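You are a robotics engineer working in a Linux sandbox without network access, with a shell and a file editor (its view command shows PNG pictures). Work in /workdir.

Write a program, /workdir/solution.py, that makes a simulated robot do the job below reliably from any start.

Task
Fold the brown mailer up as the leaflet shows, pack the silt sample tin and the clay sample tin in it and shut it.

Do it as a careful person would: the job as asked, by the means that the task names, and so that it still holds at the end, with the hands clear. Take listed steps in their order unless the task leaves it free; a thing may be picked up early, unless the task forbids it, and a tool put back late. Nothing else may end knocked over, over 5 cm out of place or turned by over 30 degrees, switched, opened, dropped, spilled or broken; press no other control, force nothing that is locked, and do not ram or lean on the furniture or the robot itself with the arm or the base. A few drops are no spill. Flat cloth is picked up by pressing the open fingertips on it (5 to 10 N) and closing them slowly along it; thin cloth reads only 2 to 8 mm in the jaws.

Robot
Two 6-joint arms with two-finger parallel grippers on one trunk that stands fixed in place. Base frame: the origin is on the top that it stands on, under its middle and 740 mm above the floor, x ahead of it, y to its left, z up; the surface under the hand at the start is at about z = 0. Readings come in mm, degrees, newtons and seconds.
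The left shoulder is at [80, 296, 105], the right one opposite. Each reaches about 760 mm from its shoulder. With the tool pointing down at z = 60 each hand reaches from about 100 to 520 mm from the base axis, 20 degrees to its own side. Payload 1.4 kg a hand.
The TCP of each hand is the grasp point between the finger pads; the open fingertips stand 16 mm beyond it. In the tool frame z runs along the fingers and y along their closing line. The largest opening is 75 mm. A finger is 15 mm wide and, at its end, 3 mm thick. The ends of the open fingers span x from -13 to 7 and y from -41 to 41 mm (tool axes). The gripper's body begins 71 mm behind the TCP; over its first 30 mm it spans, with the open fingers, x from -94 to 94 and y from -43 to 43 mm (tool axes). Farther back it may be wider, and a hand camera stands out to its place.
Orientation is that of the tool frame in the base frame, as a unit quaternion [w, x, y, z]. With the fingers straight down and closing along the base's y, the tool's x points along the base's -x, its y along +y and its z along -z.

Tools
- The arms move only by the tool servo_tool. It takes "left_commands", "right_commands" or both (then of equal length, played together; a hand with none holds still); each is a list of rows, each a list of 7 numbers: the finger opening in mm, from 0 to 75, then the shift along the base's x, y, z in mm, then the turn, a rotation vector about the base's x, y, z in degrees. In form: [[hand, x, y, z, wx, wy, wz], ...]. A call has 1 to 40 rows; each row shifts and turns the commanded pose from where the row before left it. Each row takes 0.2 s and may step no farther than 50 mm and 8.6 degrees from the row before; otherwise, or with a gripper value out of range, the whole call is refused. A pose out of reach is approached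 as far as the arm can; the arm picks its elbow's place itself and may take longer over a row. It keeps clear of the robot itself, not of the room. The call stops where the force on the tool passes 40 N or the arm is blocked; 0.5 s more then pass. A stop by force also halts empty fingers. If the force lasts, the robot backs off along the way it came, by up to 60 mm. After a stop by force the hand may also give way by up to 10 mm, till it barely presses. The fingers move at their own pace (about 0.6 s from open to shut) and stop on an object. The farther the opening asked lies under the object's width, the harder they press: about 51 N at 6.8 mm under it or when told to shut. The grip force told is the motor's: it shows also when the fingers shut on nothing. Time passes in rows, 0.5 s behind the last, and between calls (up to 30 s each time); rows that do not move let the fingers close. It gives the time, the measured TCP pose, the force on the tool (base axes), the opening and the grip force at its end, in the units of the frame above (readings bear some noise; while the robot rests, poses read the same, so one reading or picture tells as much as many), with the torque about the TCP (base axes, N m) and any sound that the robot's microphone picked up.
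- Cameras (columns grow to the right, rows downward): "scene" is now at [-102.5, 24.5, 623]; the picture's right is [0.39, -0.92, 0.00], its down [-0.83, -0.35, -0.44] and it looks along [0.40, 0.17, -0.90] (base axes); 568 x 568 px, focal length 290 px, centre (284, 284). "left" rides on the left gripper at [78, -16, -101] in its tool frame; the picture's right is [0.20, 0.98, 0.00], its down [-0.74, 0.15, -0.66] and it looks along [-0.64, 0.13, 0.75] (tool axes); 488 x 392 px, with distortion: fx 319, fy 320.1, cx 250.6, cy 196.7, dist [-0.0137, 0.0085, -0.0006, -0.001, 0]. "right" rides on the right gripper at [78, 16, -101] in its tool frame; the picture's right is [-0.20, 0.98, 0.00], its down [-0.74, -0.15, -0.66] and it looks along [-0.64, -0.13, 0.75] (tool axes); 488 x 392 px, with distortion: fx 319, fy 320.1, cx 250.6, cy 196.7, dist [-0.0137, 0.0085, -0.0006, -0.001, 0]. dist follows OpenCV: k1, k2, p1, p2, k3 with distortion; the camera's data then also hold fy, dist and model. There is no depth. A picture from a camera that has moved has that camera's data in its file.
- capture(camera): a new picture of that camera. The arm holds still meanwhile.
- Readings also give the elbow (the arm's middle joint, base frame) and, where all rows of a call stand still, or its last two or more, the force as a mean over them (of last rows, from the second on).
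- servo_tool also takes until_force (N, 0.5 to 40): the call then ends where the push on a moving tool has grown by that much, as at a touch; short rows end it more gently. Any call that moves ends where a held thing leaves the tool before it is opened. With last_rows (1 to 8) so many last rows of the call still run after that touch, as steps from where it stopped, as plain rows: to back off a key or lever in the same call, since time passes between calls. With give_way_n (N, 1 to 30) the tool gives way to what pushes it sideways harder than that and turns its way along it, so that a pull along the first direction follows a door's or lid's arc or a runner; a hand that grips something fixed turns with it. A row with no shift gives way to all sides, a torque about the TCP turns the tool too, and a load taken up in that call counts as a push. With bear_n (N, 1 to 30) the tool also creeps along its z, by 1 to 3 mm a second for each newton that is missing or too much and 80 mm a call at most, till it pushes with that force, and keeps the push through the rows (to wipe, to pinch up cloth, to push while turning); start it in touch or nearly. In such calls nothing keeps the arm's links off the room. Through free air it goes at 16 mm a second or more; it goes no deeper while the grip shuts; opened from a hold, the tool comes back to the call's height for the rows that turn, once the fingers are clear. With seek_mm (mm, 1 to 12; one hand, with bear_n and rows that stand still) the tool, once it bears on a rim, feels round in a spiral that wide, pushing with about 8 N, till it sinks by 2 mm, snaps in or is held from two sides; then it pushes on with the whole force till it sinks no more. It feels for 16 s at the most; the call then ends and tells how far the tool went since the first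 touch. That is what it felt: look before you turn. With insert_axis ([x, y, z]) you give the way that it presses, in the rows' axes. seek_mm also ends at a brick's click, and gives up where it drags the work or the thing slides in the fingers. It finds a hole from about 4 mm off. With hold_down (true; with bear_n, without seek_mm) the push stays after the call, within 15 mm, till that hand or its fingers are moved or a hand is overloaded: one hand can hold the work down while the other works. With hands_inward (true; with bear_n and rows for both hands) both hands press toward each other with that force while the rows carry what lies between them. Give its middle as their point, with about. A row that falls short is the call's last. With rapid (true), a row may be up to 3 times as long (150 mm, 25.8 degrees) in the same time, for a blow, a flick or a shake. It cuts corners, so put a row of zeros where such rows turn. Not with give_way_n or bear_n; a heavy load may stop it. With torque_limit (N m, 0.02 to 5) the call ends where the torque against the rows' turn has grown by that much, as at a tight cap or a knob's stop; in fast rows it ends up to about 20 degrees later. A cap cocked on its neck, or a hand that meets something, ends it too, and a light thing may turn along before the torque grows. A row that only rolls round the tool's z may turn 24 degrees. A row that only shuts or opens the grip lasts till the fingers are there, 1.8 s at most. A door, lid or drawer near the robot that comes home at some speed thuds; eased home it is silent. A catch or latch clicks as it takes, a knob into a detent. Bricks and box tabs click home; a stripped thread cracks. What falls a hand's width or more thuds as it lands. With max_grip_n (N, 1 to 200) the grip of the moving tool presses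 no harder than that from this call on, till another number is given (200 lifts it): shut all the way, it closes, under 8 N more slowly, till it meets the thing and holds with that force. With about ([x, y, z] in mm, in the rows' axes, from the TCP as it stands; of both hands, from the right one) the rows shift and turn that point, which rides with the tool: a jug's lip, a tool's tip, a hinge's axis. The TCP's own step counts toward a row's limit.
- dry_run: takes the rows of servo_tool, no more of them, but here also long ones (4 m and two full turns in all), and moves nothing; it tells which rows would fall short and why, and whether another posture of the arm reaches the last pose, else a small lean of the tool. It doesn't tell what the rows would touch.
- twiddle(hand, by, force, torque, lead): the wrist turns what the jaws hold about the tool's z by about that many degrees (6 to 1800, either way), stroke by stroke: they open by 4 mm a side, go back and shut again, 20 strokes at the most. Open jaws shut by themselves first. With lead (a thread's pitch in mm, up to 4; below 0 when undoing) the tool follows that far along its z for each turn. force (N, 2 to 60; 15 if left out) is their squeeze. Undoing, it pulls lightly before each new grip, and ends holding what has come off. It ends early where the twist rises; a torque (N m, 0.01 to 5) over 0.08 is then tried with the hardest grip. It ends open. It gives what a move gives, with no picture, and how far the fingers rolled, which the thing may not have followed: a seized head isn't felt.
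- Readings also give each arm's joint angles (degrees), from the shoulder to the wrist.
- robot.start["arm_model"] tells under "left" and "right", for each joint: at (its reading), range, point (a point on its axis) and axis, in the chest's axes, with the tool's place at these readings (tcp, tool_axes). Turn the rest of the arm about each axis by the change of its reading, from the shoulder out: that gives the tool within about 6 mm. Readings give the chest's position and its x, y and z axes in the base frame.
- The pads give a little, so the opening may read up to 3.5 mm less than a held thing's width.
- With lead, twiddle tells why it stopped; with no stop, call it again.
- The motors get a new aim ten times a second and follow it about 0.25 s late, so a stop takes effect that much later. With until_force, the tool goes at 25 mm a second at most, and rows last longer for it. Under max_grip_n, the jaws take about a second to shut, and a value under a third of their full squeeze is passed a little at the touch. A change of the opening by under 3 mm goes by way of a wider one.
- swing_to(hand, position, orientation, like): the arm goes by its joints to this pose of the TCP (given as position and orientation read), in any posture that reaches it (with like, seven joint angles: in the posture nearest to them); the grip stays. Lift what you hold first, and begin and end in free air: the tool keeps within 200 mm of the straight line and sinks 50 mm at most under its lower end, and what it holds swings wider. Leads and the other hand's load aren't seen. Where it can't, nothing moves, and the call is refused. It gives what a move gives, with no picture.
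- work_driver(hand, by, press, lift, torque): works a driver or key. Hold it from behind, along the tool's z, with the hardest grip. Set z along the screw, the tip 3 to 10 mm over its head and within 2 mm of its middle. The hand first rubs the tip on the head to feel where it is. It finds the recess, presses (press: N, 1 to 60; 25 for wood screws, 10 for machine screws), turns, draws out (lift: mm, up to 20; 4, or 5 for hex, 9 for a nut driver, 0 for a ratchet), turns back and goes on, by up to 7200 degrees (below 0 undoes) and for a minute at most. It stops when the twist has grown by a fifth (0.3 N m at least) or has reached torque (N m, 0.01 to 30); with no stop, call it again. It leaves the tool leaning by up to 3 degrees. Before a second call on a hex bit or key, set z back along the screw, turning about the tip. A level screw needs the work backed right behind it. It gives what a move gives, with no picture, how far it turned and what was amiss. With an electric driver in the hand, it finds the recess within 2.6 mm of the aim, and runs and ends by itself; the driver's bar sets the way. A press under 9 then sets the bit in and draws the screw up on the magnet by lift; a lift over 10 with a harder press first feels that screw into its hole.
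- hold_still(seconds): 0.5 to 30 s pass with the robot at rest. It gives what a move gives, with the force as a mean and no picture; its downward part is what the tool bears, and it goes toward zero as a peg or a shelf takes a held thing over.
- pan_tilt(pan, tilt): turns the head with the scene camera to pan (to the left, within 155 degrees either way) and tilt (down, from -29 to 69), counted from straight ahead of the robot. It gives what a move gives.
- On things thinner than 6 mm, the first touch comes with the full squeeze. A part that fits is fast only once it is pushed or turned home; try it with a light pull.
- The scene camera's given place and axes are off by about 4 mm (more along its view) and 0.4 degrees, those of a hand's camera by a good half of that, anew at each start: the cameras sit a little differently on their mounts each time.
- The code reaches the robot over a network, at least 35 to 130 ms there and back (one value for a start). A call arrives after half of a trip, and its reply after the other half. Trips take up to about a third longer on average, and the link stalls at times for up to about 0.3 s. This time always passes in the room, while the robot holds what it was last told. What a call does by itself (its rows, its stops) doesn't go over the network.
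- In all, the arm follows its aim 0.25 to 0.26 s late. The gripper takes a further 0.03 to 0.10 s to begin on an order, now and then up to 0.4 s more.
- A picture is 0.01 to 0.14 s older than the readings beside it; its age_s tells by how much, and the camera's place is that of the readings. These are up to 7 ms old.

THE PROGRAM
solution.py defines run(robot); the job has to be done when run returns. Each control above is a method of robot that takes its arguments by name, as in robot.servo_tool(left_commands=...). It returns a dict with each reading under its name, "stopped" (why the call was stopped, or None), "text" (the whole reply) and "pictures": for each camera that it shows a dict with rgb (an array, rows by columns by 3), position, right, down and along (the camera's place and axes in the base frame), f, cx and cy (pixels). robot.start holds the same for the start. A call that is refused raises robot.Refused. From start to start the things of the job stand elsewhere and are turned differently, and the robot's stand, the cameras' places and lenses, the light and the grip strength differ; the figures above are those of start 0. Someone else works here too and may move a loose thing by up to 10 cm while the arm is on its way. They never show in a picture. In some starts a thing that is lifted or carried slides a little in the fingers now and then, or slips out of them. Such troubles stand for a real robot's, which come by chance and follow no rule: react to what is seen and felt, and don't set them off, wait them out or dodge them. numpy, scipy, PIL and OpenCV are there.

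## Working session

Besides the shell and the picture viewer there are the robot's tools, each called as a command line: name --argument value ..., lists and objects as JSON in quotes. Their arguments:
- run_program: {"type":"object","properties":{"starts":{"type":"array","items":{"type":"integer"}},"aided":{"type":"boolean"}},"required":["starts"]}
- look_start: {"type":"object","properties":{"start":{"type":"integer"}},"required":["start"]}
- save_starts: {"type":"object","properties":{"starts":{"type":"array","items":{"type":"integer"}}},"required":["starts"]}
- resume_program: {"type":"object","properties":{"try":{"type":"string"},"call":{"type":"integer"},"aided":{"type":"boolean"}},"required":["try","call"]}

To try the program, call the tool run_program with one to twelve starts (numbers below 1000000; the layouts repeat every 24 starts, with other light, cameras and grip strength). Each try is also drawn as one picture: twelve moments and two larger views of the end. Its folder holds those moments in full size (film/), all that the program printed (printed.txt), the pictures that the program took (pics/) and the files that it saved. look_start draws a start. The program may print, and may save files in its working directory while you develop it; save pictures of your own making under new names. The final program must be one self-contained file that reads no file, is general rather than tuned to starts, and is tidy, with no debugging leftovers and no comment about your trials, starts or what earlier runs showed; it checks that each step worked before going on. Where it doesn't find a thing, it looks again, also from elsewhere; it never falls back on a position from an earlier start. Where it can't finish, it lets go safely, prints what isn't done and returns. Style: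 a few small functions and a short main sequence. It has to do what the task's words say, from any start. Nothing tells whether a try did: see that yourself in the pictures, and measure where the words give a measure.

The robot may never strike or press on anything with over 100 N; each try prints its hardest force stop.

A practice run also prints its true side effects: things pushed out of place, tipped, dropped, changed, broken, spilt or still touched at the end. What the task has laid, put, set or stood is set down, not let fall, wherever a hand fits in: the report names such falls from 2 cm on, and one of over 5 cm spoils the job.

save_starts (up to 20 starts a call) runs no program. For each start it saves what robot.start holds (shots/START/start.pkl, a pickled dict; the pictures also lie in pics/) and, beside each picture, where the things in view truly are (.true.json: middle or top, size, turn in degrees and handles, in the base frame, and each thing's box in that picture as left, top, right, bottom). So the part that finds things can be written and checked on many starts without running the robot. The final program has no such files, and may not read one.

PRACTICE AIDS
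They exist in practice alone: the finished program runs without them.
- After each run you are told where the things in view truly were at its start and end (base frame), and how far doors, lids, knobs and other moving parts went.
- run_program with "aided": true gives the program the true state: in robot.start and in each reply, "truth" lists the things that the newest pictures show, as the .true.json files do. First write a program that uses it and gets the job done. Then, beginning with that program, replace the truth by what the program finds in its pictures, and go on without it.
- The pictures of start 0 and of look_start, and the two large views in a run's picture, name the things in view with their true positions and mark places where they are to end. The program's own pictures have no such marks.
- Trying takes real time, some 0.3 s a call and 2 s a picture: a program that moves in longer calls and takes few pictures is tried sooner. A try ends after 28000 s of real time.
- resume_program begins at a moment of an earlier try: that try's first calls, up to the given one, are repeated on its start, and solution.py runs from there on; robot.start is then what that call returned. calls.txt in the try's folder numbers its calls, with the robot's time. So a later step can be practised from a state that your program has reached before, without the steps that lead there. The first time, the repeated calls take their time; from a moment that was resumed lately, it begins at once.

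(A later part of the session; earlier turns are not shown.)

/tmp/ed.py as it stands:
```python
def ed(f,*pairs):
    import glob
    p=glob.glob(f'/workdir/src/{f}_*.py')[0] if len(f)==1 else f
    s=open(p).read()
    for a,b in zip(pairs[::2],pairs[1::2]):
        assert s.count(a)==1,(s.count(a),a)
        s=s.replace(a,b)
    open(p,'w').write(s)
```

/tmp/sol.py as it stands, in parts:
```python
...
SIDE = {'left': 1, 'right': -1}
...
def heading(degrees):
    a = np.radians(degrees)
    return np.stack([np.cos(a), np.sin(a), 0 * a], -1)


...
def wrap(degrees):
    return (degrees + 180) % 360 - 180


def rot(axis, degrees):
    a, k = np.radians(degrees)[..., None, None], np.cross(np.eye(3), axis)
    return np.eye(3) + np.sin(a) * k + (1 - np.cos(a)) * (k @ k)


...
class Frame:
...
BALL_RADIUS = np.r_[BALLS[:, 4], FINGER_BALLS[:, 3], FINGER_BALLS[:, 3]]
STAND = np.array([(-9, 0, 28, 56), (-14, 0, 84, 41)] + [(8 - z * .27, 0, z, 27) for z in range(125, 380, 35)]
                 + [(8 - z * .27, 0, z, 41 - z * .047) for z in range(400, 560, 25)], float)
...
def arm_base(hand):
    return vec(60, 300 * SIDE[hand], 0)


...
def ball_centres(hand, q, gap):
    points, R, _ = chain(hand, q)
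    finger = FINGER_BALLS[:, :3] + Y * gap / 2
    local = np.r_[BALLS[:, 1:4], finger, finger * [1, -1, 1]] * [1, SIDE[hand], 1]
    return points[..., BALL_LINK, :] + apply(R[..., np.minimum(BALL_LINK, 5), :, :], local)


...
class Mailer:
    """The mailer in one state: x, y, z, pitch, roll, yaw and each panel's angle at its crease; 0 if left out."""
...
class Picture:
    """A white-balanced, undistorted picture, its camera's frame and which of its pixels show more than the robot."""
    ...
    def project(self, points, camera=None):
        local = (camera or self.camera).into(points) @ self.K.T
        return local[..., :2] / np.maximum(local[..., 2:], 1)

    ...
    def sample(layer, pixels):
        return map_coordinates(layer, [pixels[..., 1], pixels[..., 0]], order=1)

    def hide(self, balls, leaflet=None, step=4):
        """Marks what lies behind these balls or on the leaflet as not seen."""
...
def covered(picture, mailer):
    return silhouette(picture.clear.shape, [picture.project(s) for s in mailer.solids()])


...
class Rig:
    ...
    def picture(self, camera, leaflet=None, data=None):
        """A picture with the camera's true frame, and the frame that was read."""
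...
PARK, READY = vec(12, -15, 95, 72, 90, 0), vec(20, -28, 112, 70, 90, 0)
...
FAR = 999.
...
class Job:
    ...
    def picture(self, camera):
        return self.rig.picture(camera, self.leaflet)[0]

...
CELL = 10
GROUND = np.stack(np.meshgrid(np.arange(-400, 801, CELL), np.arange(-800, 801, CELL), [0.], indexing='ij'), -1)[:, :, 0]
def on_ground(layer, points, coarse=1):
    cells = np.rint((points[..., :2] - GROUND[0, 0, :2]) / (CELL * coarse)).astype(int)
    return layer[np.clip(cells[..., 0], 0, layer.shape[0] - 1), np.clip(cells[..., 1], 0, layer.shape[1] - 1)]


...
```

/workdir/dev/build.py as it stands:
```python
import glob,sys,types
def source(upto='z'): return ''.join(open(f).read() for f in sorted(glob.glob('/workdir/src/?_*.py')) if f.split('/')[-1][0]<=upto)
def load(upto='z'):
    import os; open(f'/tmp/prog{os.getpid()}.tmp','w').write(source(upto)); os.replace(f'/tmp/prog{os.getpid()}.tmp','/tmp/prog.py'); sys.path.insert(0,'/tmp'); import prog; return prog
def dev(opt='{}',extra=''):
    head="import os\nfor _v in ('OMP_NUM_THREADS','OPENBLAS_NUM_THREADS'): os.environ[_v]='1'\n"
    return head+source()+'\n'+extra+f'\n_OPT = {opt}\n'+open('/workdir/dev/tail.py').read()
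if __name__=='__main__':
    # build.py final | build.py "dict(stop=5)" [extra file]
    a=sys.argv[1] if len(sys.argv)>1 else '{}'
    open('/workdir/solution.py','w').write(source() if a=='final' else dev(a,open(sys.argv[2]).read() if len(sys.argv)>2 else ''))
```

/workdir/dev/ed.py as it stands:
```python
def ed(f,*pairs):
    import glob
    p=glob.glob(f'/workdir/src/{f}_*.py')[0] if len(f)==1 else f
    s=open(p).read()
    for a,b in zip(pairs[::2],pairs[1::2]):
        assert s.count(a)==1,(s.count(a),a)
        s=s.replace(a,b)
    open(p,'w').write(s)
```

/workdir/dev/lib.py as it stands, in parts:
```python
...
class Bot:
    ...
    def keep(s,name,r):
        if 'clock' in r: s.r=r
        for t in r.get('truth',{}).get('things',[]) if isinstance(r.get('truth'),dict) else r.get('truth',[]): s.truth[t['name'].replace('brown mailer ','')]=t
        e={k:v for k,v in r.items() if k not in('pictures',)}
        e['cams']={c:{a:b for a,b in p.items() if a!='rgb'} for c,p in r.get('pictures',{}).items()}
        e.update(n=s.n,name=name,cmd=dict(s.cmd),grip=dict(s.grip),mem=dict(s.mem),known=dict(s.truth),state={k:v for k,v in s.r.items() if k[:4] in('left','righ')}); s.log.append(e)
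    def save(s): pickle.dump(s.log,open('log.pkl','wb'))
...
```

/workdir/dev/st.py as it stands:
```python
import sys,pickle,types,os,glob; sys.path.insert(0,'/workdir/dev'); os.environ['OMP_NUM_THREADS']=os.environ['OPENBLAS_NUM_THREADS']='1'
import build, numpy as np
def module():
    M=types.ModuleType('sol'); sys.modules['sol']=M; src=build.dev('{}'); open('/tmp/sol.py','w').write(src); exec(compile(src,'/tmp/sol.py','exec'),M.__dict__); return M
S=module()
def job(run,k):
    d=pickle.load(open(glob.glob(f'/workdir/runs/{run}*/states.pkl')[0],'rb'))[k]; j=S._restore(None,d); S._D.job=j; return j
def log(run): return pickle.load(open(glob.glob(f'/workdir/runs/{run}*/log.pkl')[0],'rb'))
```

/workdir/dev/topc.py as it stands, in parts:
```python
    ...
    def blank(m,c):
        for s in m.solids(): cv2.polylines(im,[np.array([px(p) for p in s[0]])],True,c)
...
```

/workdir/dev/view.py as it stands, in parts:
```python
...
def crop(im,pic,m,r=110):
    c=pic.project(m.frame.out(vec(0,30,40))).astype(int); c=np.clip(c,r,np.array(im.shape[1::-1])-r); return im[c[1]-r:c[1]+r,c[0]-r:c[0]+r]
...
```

```bash
cd /workdir/dev; cat > tabshow.py <<'E'
import st,json,glob,os,pickle,sys; S=st.S
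from sol import *
from PIL import Image, ImageDraw
def load(p):
    d=json.load(open(p[:-4]+'.json')); d['rgb']=np.array(Image.open(p).convert('RGB')); return d
D=pickle.load(open('tabset.pkl','rb'))
arms=np.concatenate([np.c_[ball_centres(h,PARK,75),BALL_RADIUS*1.1+4] for h in SIDE]+[STAND])
def case(name):
    ps,pose,lf=D[name]; d=load(ps[2]); p=Picture(d); lf=lf and Frame(*lf); p.hide(arms,lf)
    return p,Mailer({'x':pose[0],'y':pose[1],'yaw':pose[2]}),d['rgb']
def sheet(names,fn,path='/tmp/m.png',cols=6,size=300):
    W=Image.new('RGB',(cols*size,-(-len(names)//cols)*size))
    for i,n in enumerate(names):
        p,m,raw=case(n); t=fn(p,m)
        G=np.stack(np.meshgrid(np.linspace(800,-400,size*3//4),np.linspace(800,-800,size),[0.],indexing='ij'),-1)[:,:,0]
        px=p.project(G); im=np.dstack([p.sample(raw[...,c].astype(np.float32),px) for c in range(3)]).astype(np.uint8).copy()
        mask=(on_ground(t,G)>0).astype(np.uint8)
        cs,_=cv2.findContours(mask,cv2.RETR_LIST,cv2.CHAIN_APPROX_NONE); cv2.drawContours(im,cs,-1,(255,0,0),1)
        im=Image.fromarray(im); ImageDraw.Draw(im).text((3,3),n+f' L{int(n.split("start")[1])%24}',fill='yellow'); W.paste(im,(i%cols*size,i//cols*(size*3//4)))
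    W.crop((0,0,cols*size,-(-len(names)//cols)*(size*3//4))).save(path)
if __name__=='__main__':
    names=sorted(D,key=lambda n:int(n.split('start')[1])%24)
    sheet(names,table_map,cols=7,size=280)
E
python3 tabshow.py
```

```text
(no output)
```

View /tmp/m.png

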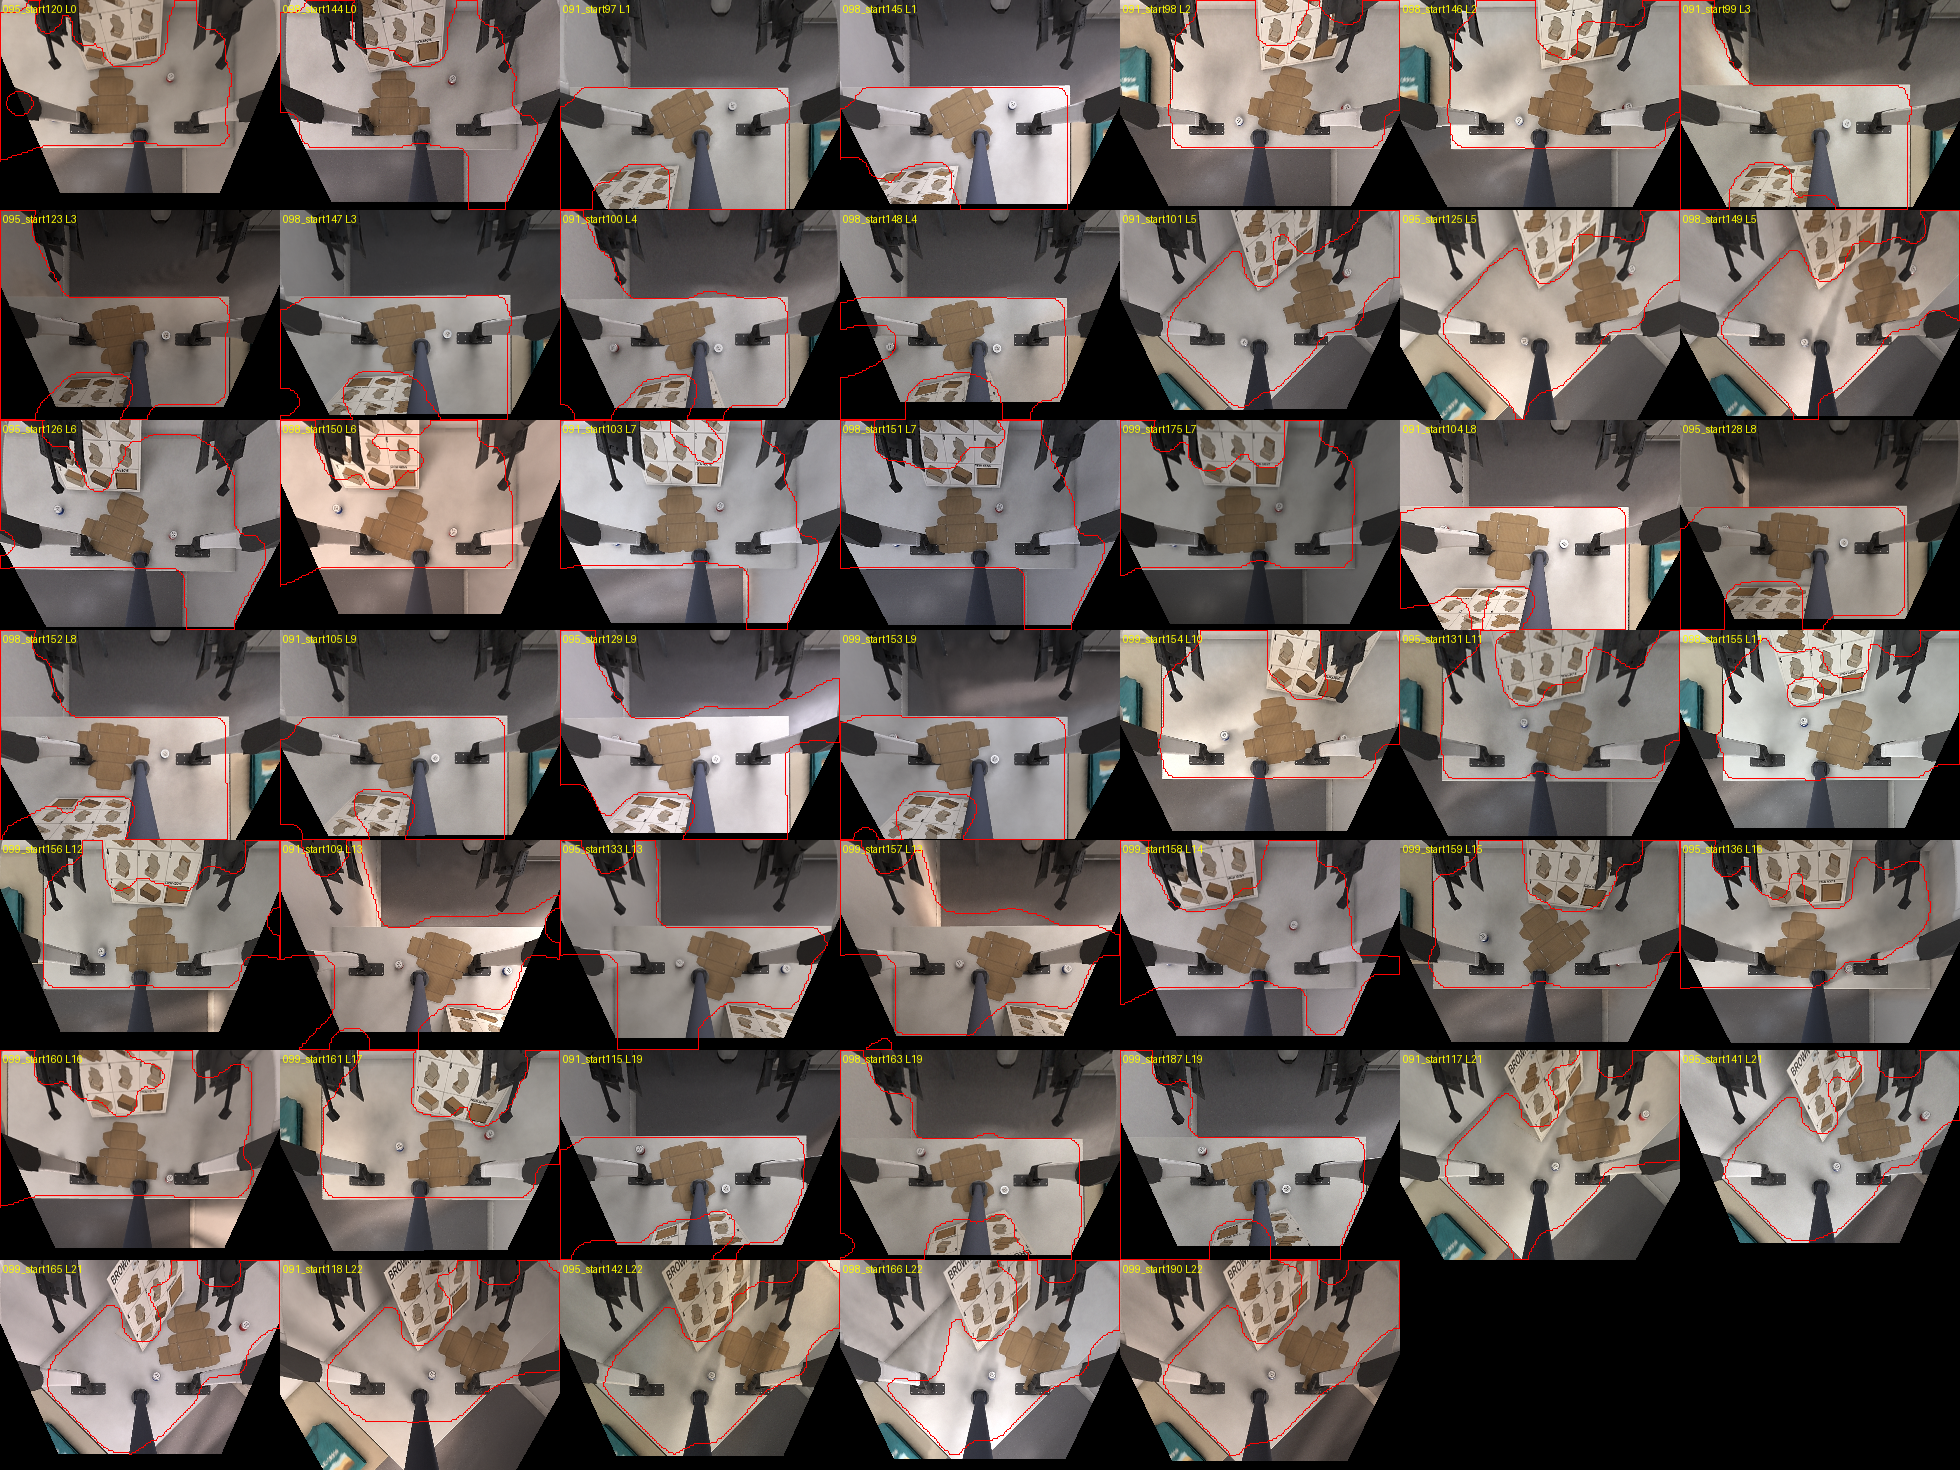

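```bash
cd /workdir/dev; cat > tab2.py <<'E'
from tabshow import *
def edges(picture, mailer, thr=.08):
    light = np.log(cv2.medianBlur(picture.rgb.sum(2), 3) + .01)
    clear = picture.clear * (1 - cv2.dilate(covered(picture, mailer), np.ones((7, 7))))
    lines = np.stack(np.meshgrid(np.arange(60, 520, 5.), np.arange(-500, 501, 20.), [0.], indexing='ij'), -1)[:, :, 0]
    found=[]
    for turn in range(0, 360, 1):
        pixels = picture.project(lines @ rot(Z, turn).T)
        level, seen = picture.sample(light, pixels), picture.sample(clear, pixels) > .5
        votes = (np.sign(level[:-3] - level[3:] - thr) * (seen[:-3] & seen[3:])).sum(1)
        found.append((votes.max(), turn, lines[votes.argmax(), 0, 0] + 7.5))
    return found
if __name__=='__main__':
  import time
  for n in sorted(D,key=lambda n:int(n.split('start')[1])%24):
    p,m,_=case(n); t=time.time(); f=sorted(edges(p,m),reverse=True); keep=[]
    for v,a,d in f:
        if v>0 and all(abs(wrap(a-b))>12 for _,b,_ in keep): keep.append((int(v),a,int(d)))
    print(n,int(n.split('start')[1])%24,keep[:5],round(time.time()-t,1))
E
python3 tab2.py
```

```text
095_start120 0 [] 0.1
098_start144 0 [] 0.1
091_start97 1 [(48, 0, 307), (23, 271, 507), (1, 179, 387)] 0.1
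098_start145 1 [(48, 1, 312), (9, 272, 507), (1, 176, 367)] 0.1
091_start98 2 [(1, 270, 442)] 0.1
098_start146 2 [(2, 269, 452)] 0.1
091_start99 3 [(41, 359, 317), (22, 270, 507), (1, 193, 477)] 0.1
095_start123 3 [(51, 0, 302), (16, 270, 507)] 0.1
098_start147 3 [(51, 1, 312), (2, 273, 507), (1, 176, 352)] 0.1
091_start100 4 [(51, 1, 302), (19, 270, 502)] 0.1
098_start148 4 [(50, 0, 302), (14, 270, 492)] 0.1
091_start101 5 [(28, 136, 347), (20, 226, 252), (10, 48, 507), (3, 149, 392), (3, 118, 452)] 0.1
095_start125 5 [(31, 136, 347), (20, 226, 257), (3, 123, 457), (1, 313, 502), (1, 171, 477)] 0.1
098_start149 5 [(30, 136, 357), (22, 226, 267), (3, 173, 417), (2, 119, 452), (1, 316, 482)] 0.1
095_start126 6 [(38, 179, 67)] 0.1
098_start150 6 [] 0.1
091_start103 7 [] 0.1
098_start151 7 [] 0.1
099_start175 7 [] 0.1
091_start104 8 [(51, 359, 302), (23, 270, 502)] 0.1
095_start128 8 [(47, 1, 307), (19, 271, 497)] 0.1
098_start152 8 [(51, 1, 307), (23, 271, 507), (1, 167, 352)] 0.1
091_start105 9 [(51, 1, 307), (24, 271, 497)] 0.1
095_start129 9 [(51, 1, 307), (22, 271, 507)] 0.1
099_start153 9 [(51, 359, 307), (23, 270, 497), (4, 14, 442)] 0.1
099_start154 10 [] 0.1
095_start131 11 [(44, 180, 67), (1, 264, 67)] 0.1
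098_start155 11 [(34, 180, 67)] 0.1
099_start156 12 [(5, 238, 507), (2, 314, 262), (1, 225, 477)] 0.1
091_start109 13 [(23, 359, 307), (14, 90, 492), (2, 224, 507), (2, 207, 452), (1, 191, 367)] 0.1
095_start133 13 [(33, 0, 307), (22, 90, 477), (1, 224, 507), (1, 210, 427), (1, 185, 337)] 0.1
099_start157 13 [(27, 0, 307), (19, 91, 482), (1, 218, 467), (1, 205, 387)] 0.1
099_start158 14 [] 0.1
099_start159 15 [] 0.1
095_start136 16 [] 0.1
099_start160 16 [(3, 194, 417)] 0.1
099_start161 17 [(3, 270, 422), (2, 314, 477)] 0.1
091_start115 19 [(51, 1, 312)] 0.1
098_start163 19 [(51, 0, 297)] 0.1
099_start187 19 [(51, 0, 302)] 0.1
091_start117 21 [(31, 136, 352), (21, 226, 257), (3, 317, 467), (2, 150, 387), (2, 123, 462)] 0.1
095_start141 21 [(25, 136, 342), (21, 227, 257), (13, 47, 507), (9, 149, 402), (4, 116, 457)] 0.1
099_start165 21 [(26, 136, 342), (21, 226, 257), (9, 213, 437), (8, 149, 407), (2, 200, 397)] 0.1
091_start118 22 [(31, 136, 347), (21, 225, 257), (2, 173, 452), (2, 123, 457)] 0.1
095_start142 22 [(27, 136, 357), (21, 226, 262), (6, 149, 397), (3, 117, 462), (3, 51, 507)] 0.1
098_start166 22 [(28, 135, 347), (20, 227, 257), (18, 76, 267), (5, 149, 412), (1, 176, 362)] 0.1
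099_start190 22 [(29, 135, 342), (21, 226, 252), (3, 118, 447), (1, 177, 367), (1, 161, 482)] 0.1
```

```bash
cd /workdir/dev; python3 - <<'E'
from ed import ed
ed('f','''def table_map(picture, mailer):
    """How far each cell of the ground is inside the table: the smooth, bright surface round the blank."""
''','''def inside_edges(picture, mailer):
    """How far each cell of the ground is inside the long, straight, sharp edges that the picture shows round the arms."""
    light, clear = np.log(cv2.medianBlur(picture.rgb.sum(2), 3) + .01), picture.clear * (1 - covered(picture, mailer))
    lines, inside = np.dstack([*np.mgrid[60:520:5, -500:501:20], np.zeros((92, 51))]), FAR
    for turn in range(360):
        pixels = picture.project(lines @ rot(Z, turn).T)
        level, seen = picture.sample(light, pixels), picture.sample(clear, pixels) > .5
        votes = (np.sign(np.abs(level[:-3] - level[3:]) - .08) * (seen[:-3] & seen[3:])).sum(1)
        distance = lines[votes.argmax(), 0, 0] + 10
        if votes.max() > 20 and all(arm_base(hand) @ heading(turn) < distance - 30 for hand in SIDE):
            inside = np.minimum(inside, distance - GROUND @ heading(turn))
    return inside


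def table_map(picture, mailer):
    """How far each cell of the ground is inside the table: the smooth, bright surface round the blank."""
''','''    return CELL * distance_transform_edt(cv2.medianBlur(table, 11))''','''    return np.minimum(CELL * distance_transform_edt(cv2.medianBlur(table, 11)), inside_edges(picture, mailer))''')
E
python3 tabshow.py
```

```text
(no output)
```

View /tmp/m.png

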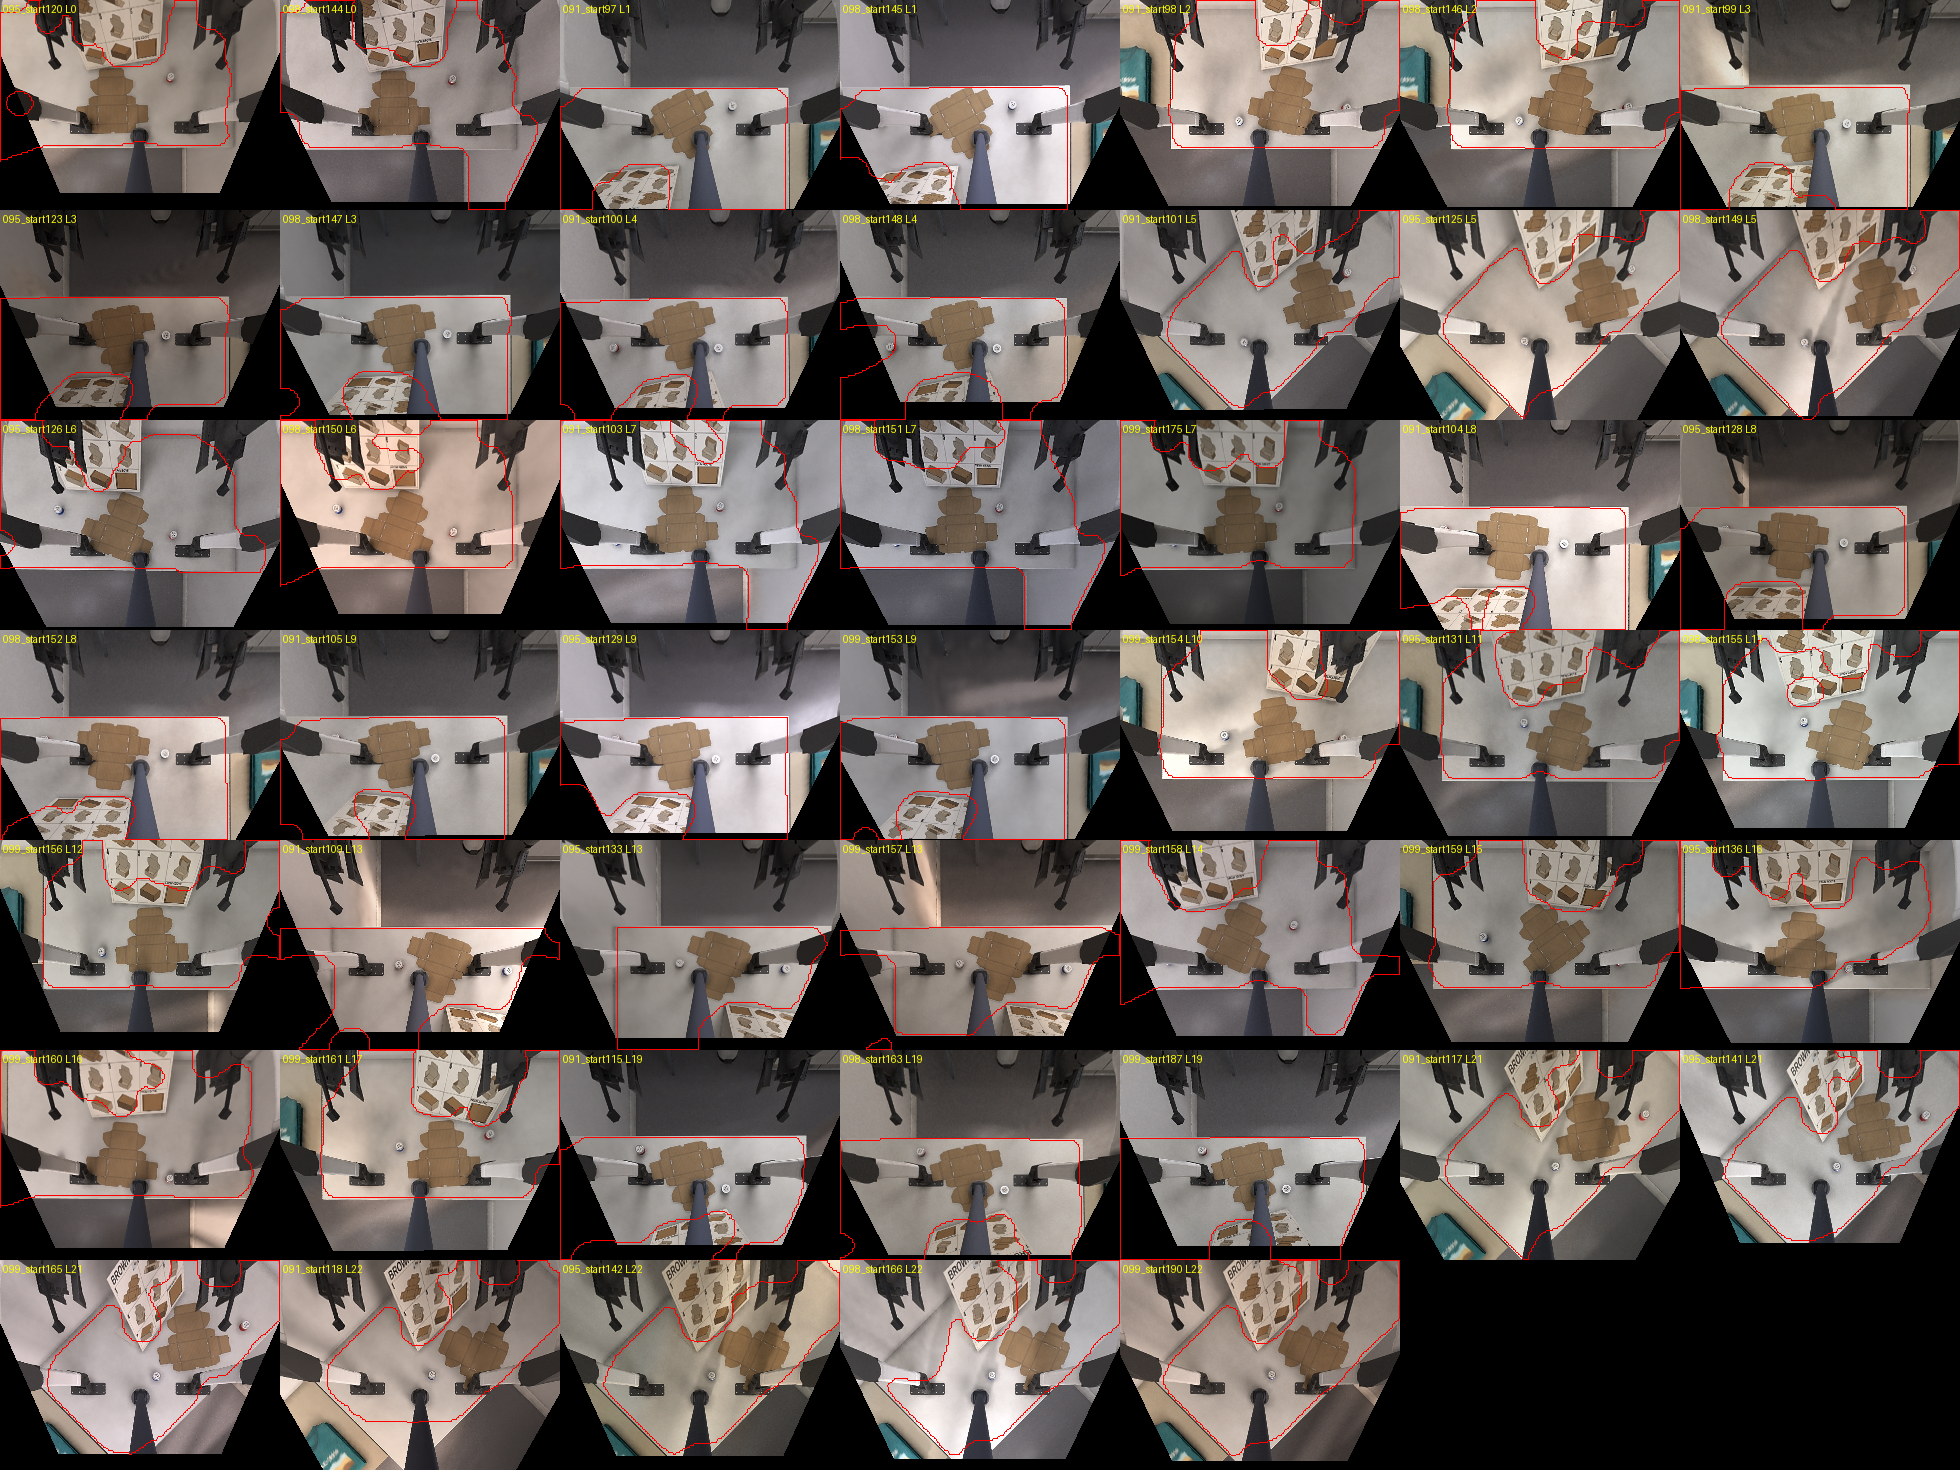

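```bash
cd /workdir/dev; sed -i 's/np.sign(level\[:-3\] - level\[3:\] - thr)/np.sign(np.abs(level[:-3] - level[3:]) - thr)/; s/if v>0 and/if v>8 and/' tab2.py; python3 tab2.py | awk '{$NF=""; print}' | grep -E " (13|9|3|22|21|16|12|5) \["; cat ../src/g_strokes.py
```

```text
091_start99 3 [(51, 1, 317), (22, 270, 507)] 
095_start123 3 [(51, 0, 302), (16, 270, 507)] 
098_start147 3 [(51, 1, 312)] 
091_start101 5 [(28, 136, 347), (21, 224, 247), (11, 149, 407), (10, 48, 507)] 
095_start125 5 [(31, 136, 347), (22, 226, 257)] 
098_start149 5 [(30, 136, 357), (24, 226, 267), (10, 259, 67)] 
091_start105 9 [(51, 1, 307), (24, 271, 497)] 
095_start129 9 [(51, 1, 307), (22, 271, 507)] 
099_start153 9 [(51, 359, 307), (23, 270, 497)] 
099_start156 12 [(14, 178, 67)] 
091_start109 13 [(35, 0, 297), (14, 90, 492), (11, 193, 292), (9, 159, 67)] 
095_start133 13 [(35, 0, 307), (22, 90, 477)] 
099_start157 13 [(33, 1, 312), (19, 91, 482)] 
095_start136 16 [(9, 359, 107)] 
099_start160 16 [(16, 177, 67)] 
091_start117 21 [(31, 136, 352), (21, 226, 257), (9, 310, 477), (9, 149, 417)] 
095_start141 21 [(26, 137, 347), (23, 224, 257), (13, 47, 507), (12, 151, 402), (10, 124, 492)] 
099_start165 21 [(26, 136, 342), (21, 226, 257), (14, 149, 407), (9, 213, 437)] 
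091_start118 22 [(31, 136, 347), (21, 225, 257)] 
095_start142 22 [(27, 136, 357), (22, 225, 262), (14, 259, 67), (14, 149, 427)] 
098_start166 22 [(28, 136, 357), (23, 224, 257), (20, 76, 267), (15, 149, 412), (10, 168, 387)] 
099_start190 22 [(29, 135, 342), (21, 226, 252), (11, 148, 412)] 
# ---------------------------------------------------------------- strokes, for the right hand in the mailer's frame

def spoke(out, angle):
    """The direction from a crease along a panel that lay towards the bearing out and is now folded up by the angle."""
    return heading(out) * np.cos(np.radians(angle)) + Z * np.sin(np.radians(angle))


def behind_lid(u, radius, angle, off=4):
    """A place just outside the back wall and lid when they stand at the angle."""
    return vec(u, 54, 1.5) + spoke(90, angle) * radius + spoke(90, angle - 90) * off


def prise_ways(crease, out, length, roll, squeeze, tilt, end):
    """From the table the fingertips press into a panel's edge and rise, so that friction takes the edge along."""
    def at(angle, sink, push):
        return Way(crease + spoke(out, angle) * length + heading(out) * 2.5 - Z * sink, aim(out, 1 - tilt * angle, roll),
                   0, push, 2, .2)
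    return [at(0, 0, (0, 0, 0)).moved(heading(out) * 7), at(0, 2, -squeeze * heading(out))] + [
        at(t, .5, 3 * spoke(out, t + 90) - squeeze * spoke(out, t)) for t in (8, 14, *range(20, end + 1, 5))]


def lid_lift_ways():
    """Lifts the lid and back wall by the rear edge of the raised wing, and holds them past upright."""
    def axes(t):
        return rot(Y, np.interp(t, [0, 45], [12, 25])) @ aim(80, np.interp(t, [0, 45], [8, 0]), 180)

    def edge(t, radius, drop):
        return vec(98, 54, -drop) + spoke(90, t) * radius + spoke(90, t + 90) * 7

    def inwards(t):
        return -.3 * X - .95 * spoke(90, t)
    ways = [Way(edge(0, 159, 7) + Z * z, axes(0), step=step) for z, step in ((45, 15), (10, 15), (0, 6))]
    ways += [Way(edge(0, 146, 6), axes(0), 0, 5 * inwards(0), 3, .2)]
    ways += [Way(edge(t, 140, drop) + Y * 5, axes(t), 0, push * inwards(t) + 1.3 * spoke(90, t + 90) + Z * 2 * (t < 60), 4, .2)
             for t, push, drop in ((8, 4, 6), (18, 4, 6), (30, 3.6, 6), (42, 2.4, 6), (55, 1.2, 7), (70, 0, 11), (85, 0, 18))]
    return ways + [Way(behind_lid(93, 118, 100, 2), axes(100), 0, 2 * spoke(90, 190), stay=10)] + [
        Way(behind_lid(*place), axes(100), step=10) for place in ((98, 122, 80), (98, 125, 65), (145, 125, 65))]


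def lid_scoop_ways(start):
    """Reaches in from the side under the lid, which is raised to the start angle, and holds it past upright."""
    def at(t, u=60, push=2.2, **more):
        axes = aim(*(np.interp(t, [10, 97], ends) for ends in ((-9, 30), (49, 58), (-85, -110))))
        tip = behind_lid(u, 116, t, np.interp(t, [40, 97], [14, 4]))
        return Way(np.maximum(tip, (0, 0, 5)), axes, 0, push * spoke(90, t + 90), **more)
    beside = at(start - 7, 140, 0, step=12)
    return [beside.moved(Z * 40), beside, at(start - 7, push=0), *(at(t) for t in np.linspace(start, 97, 7)[:-1]),
            at(97, stay=10), at(75, push=0, step=10), at(42, push=0, step=10), at(42, 145, 0, step=12)]


def front_ways():
    """Gets under the front wall, which is prised up a little, takes it over and presses it down inside.

    The fingers rise faster than the wall's edge, which would jam if it had to slide up them."""
    crease, length = vec(-25, -54, 0), 54.5

    def lean(t):
        return np.interp(t, [22, 70, 110], [5, 12, 30])

    def axes(t):
        return aim(-90, lean(t), 90)

    def under(t, drop):
        return crease + spoke(-90, t) * length - Z * (drop - 1) - Y * (2.6 + drop * np.tan(np.radians(10 - lean(t))))

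    def behind(t, radius):
        return crease + Z * 1.5 + spoke(-90, t) * radius + spoke(-90, t - 90) * 3.7
    ways = [Way(crease + vec(0, -length - 12, 1), axes(0)), Way(under(22, 20), axes(22), 0, Y * 6, 3, .2)]
    ways += [Way(under(t, drop), axes(t), 0, 3 * spoke(-90, t + 90) - push * spoke(-90, t), 3, .2)
             for t, drop, push in ((36, 18, 9), (52, 15.5, 7), (70, 13, 3.6))]
    ways += [Way(behind(t, radius), axes(t), 0, push * spoke(-90, t + 90), 4, .2)
             for t, radius, push in ((92, 42, 4), (120, 40, 5), (140, 38, 8))]
    upright = aim(-90, 15, 90)
    ways += [Way(behind(115, 44), upright, step=4), Way(behind(125, 44), upright, step=4)]
    ways += [Way(behind(t, 44), upright, 0, push * spoke(-90, t + 90), 2, stay)
             for t, push, stay in ((135, 4, .2), (140, 8, .2), (145, 14, .2), (150, 20, .2), (152, 26, 15))]
    return ways + [Way(behind(t, radius), upright) for t, radius in ((140, 48), (120, 48), (100, 48), (90, 75))]


def back_ways(start):
    """Takes the lid from the start angle far over the base, so that the back wall springs back to upright."""
    def axes(t):
        return rot(Y, np.interp(t, [90, 130], [25, 18])) @ aim(85, np.interp(t, [46, 100], [3, 5]), 180)

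    def under(t, off):
        return behind_lid(76, 148, t, 0) + vec(0, off, -14)
    ways = [Way(under(start, 25) + (45, 0, 20), axes(0)), Way(under(start, 20), axes(0), step=12)]
    ways += [Way(under(t, 5), axes(t), 0, push * spoke(90, t + 90)) for t, push in ((start, 0), (65, 1.5), (85, 2.5))
             if t >= start]
    ways += [Way(behind_lid(u, radius, t), axes(t), 0, push * spoke(90, t + 90))
             for t, radius, u, push in ((100, 126, 71, 2.5), (120, 100, 61, 3), (128, 70, 56, 3), (131, 46, 56, 4))]
    ways += [Way(behind_lid(56, 46, 148), axes(148), 0, 9 * spoke(90, 238), 2, 12)]
    ways += [Way(behind_lid(u, radius, t, 5), axes(t), step=8)
             for t, radius, u in ((135, 50, 56), (122, 100, 66), (102, 126, 76), (78, 135, 79))]
    return ways + [Way(behind_lid(145, 135, 78), axes(72), step=15)]


def upright_ways(start):
    """Pushes the flap from behind till the back wall, which leans outwards at the start angle, is upright."""
    axes = aim(-10, 45, 10)
    first, last = (Way(behind_lid(50, 185, t), axes, step=15) for t in (start - 11, 80))
    return [first.moved((45, 0, 45)), first, Way(behind_lid(50, 185, 93), axes, step=9, stay=1.4), last,
            last.moved((110, 0, 20), step=25)]


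def ear_ways(wall, angles, stay, *keys):
    """Pushes an ear through the angles, and leaves it. Meanwhile the hand goes through the keys: azimuth, lean, roll
    and the fingertips' height. They start low and rise, or the wall would tip inwards and jam the ear on the card."""
    def at(t, off=4.5, push=0, **more):
        ear = Mailer({wall: 87, f'right {wall} ear': t}).panels[f'right {wall} ear']
        *turn, height = (np.interp(t, np.linspace(angles[0], angles[-1], len(keys)), values) for values in zip(*keys))
        return Way(ear.out(vec(119, (54 + height) * (1 if wall == 'back' else -1), 1.5 - off)), aim(*turn), 0, ear.R @ Z * push,
                   **more)
    beside, rest = at(angles[0], 15, step=10), angles[-1] * .57
    return ([beside.moved(beside.axes[:, 2] * -48), beside,
             *(at(t, push=2, step=5) for t in angles[:-1]), at(angles[-1], push=3, step=5, stay=stay)],
            [at((angles[-1] + rest) / 2, step=8), at(rest - 14, step=8), at(rest - 14, step=15).moved((8, 0, 34))])


BACK_EAR_OVER = ear_ways('back', (-46, -23, 0, 25, 50, 72, 95), 1.4,
                         (50, 20, -90, 10), (33, 31, -96, 9), (15, 42, -101, 15), (-2, 53, -107, 22))
BACK_EAR_HOME = ear_ways('back', (44, 66, 90, 113, 136, 158), 10, (-5, 50, 38, 20), (-25, 39, 82, 26))
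FRONT_EAR_HOME = ear_ways('front', (-50, -26, -2, 23, 48, 73, 98, 123, 147), 10,
                          (-54, 22, 55, 14), (-28, 24, 66, 20), (34, 42, 18, 29))


def pinched_turn(path, stay_at, stay):
    """Pinches a panel at the first of the path's places and axes, takes it along the path and lets it go."""
    ways = [Way(*place, stay=stay * (k == stay_at)) for k, place in enumerate(path)]
    first, last = ways[0], ways[-1]
    return [first.moved(first.axes[:, 2] * -58, gap=44), replace(first, gap=44, step=12), replace(first, stay=.8),
            *ways[1:], replace(last, gap=24, stay=.4), last.moved(last.axes[:, 2] * -58, gap=24, step=12)]


def wing_back_ways():
    """Flattens the wing that was prised up, as it would be in the side wall's way."""
    return pinched_turn([(vec(77, 54, 118) + heading(-t) * 20, aim(-t, 45, 0)) for t in (22, 3, -16, -35, -19, -3)], 3, 5)


def flap_ways():
    def at(t):
        return vec(54, 54, 56.4) + rot(X, -t / 10.8) @ Z * 104.7 + rot(X, t) @ Z * 24, rot(X, t) @ aim(0, 90, 0)
    return pinched_turn([at(t) for t in (*np.linspace(0, 108, 6), 65)], 5, 7)


def wing_ways():
    """One finger sweeps the wing round to the inside of the lid; then the jaws shut on both."""
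    axes = aim(0, 80, 0)

    def sweep(u, v, gap, push=(0, 0), **more):
        return Way(vec(u, v + gap / 2 + 1.5, 106), axes, gap, (*push, 0), **more)

    def squeeze(u, gap, **more):
        return Way(vec(u, 56 - gap / 2, 106), axes, gap, **more)
    return [sweep(150, 84, 54).moved(Z * 15), sweep(106, 84, 54, step=12),
            *(sweep(*place) for place in ((108, 50, 54, (0, -1.5)), (108, 34, 54, (0, -2.5)), (101, 21, 54, (-1, -2)),
                                          (89, 15, 54, (-2, -1)), (74, 19, 54, (-2, 0)), (63, 25, 42, (-2, 1)),
                                          (56, 30, 33, (-1, 1)))),
            squeeze(51, 24, push=-X, stay=.4), squeeze(49, 12, stay=8), squeeze(70, 36, step=8),
            squeeze(125, 44, step=8).moved(Z * 15)]


def front_grip(u, lean):
    """The jaws shut on the upright front wall."""
    return Way(vec(u, -54, 28), aim(0, lean, 0))


def tumble_ways(grip):
    """Rolls the mailer, held by the front wall, onto its side wall and back, which breaks that crease."""
    crease = vec(88.3, 0, 0)
    return [Way(crease + rot(Y, t) @ (grip.tip - crease), rot(Y, t) @ grip.axes, 0, -5 * Z, 8, 5 * (t == 62))
            for t in (*np.linspace(0, 62, 10)[1:], *np.linspace(62, 0, 8)[1:])]


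def lifting(u, z, side, lean, gap, push, step=6):
    """The inner finger is at u and z; the tool leans to the side and to the front."""
    axes = rot(Y, side) @ aim(-90, lean, 0)
    return Way(vec(u, -6, z) + axes[:, 1] * np.sign(axes[0, 1]) * gap / 2, axes, gap, vec(*push), step)


def astride(u, v, z, gap, push=0, step=4, stay=0):
    return Way(vec(u, v, z), aim(-90, 38, 0), gap, -push * Z, step, stay)


# The inner finger lifts the side wall and bends its lining over; from the top if the lining is bent already.
SIDE_UP = [lifting(*place) for place in (
    (213, 50, 22, 15, 0, (0, 0, 0)), (195, 28, 24, 15, 0, (0, 0, 0), 12), (170, 36, 30, 15, 0, (0, 0, 0)),
    (152, 55, 30, 26.5, 0, (-1, 0, 0)), (130, 68, 30, 38, 0, (-2, 0, 0)), (110, 76, 22.5, 38, 14, (-2, 0, 0)),
    (92, 82, 15, 38, 28, (-2, 0, 0)), (74, 82, 7.5, 38, 42, (-2, 0, 0)), (63, 72, 0, 38, 42, (-2, 0, -1)))]
SIDE_UP_AGAIN = [lifting(*place) for place in (
    (125, 95, 30, 38, 56, (0, 0, 0)), (88, 62, 30, 38, 56, (0, 0, 0), 10), (70, 62, 22, 38, 42, (-1, 0, 0)),
    (63, 56, 8, 38, 38, (-1, 0, -1)))]
# The jaws straddle the side wall, fold its lining down inside and close in on both.
LINING_DOWN = [astride(84, -6, 52, 42, 3, stay=.4), astride(82, -6, 36, 42, 3), astride(78, 0, 22, 40, 1),
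               astride(76, 0, 11, 38, stay=.4), astride(78, 0, 11, 27, step=10, stay=.8), astride(80, 0, 14, 21, step=10, stay=.8)]
SIDE_LEAVE = [astride(84, 0, 14, 30, stay=.8), astride(84, -26, 75, 30, step=12)]


def tab_ways(gap):
    """The jaws shut to the gap and draw the lining down, so that its tabs go into their slots."""
    return [astride(82, -2, 17, 15, step=10, stay=.8), astride(84, -4, 23, 12.5, step=10), astride(84, -4, 23, gap, stay=.8),
            astride(84, 3, 9, gap, step=2, stay=.4)]


# The open fingers push the shut mailer by its back wall towards the front.
SHOVE = [Way(vec(0, v, z), aim(-90, 0, 0), 60, step=10) for v, z in ((78, 90), (78, 22), (-10, 22), (5, 22), (5, 90))]


LID_VIEW = Way(vec(140, -30, 130), aim(0, 30, 0), 75)


def down(angle):
    """The direction back along the lid, or the flap, when it has turned by the angle from upright."""
    return rot(X, angle) @ -Z


def on_lid(lid, pad, tilt, gap, push, stay=0):
    """The front finger is at the pad, counted from the flap's crease, and the other behind it; the tool tilts to the front."""
    return Way(vec(0, 54, 56.4) - 104.7 * down(lid) + pad + down(tilt + 90) * gap / 2,
               rot(X, tilt) @ aim(0, np.interp(lid, [20, 73], [40, 8]), 0), gap, push, stay=stay)


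def pressing(lid, tilt, gap, push, stay=0):
    """The rear finger presses on the lid."""
    return on_lid(lid, 24 * down(lid) + 1.5 * down(lid + 90) - down(tilt + 90) * gap, tilt, gap, -push * down(lid + 90), stay)


def tuck_ways(lid, flap):
    """From these angles on, one finger lies on the lid and the other keeps the flap folded under until it is well
    behind the front wall."""
    def fork(lid, flap, radius, gap, push, stay=0):
        pad = radius * down(lid + flap - 180) + 1.5 * down(lid + flap - 270)
        return on_lid(lid, pad, np.interp(lid, [22, 73, 79], [0, 42, 39]), gap, -push * Z, stay)
    lids = np.linspace(lid, 22 + .68 * lid, 4)
    ways = [fork(*key) for key in zip(lids, np.linspace(flap, 130, 4), (31, 29, 27, 26), (56, 47, 36, 24), (0, 3, 4, 2.5))]
    ways += [fork(t, 135, 26, 24, 2.5) for t in (35, 50, 62, 73) if t > lids[-1] + 2]
    return [ways[0].moved(Z * 35), *ways, fork(79, 135, 22, 24, 2.5, .6),
            pressing(79, 27, 28, 2, .4), pressing(79, 18, 40, 2, .4), pressing(81, 15, 60, 3, .4)]


LID_HOME = [pressing(92.5, 15, 60, 8, 20), pressing(90, 15, 60, 0).moved(Z * 8), pressing(90, 15, 60, 0).moved(Z * 70, step=12)]
```

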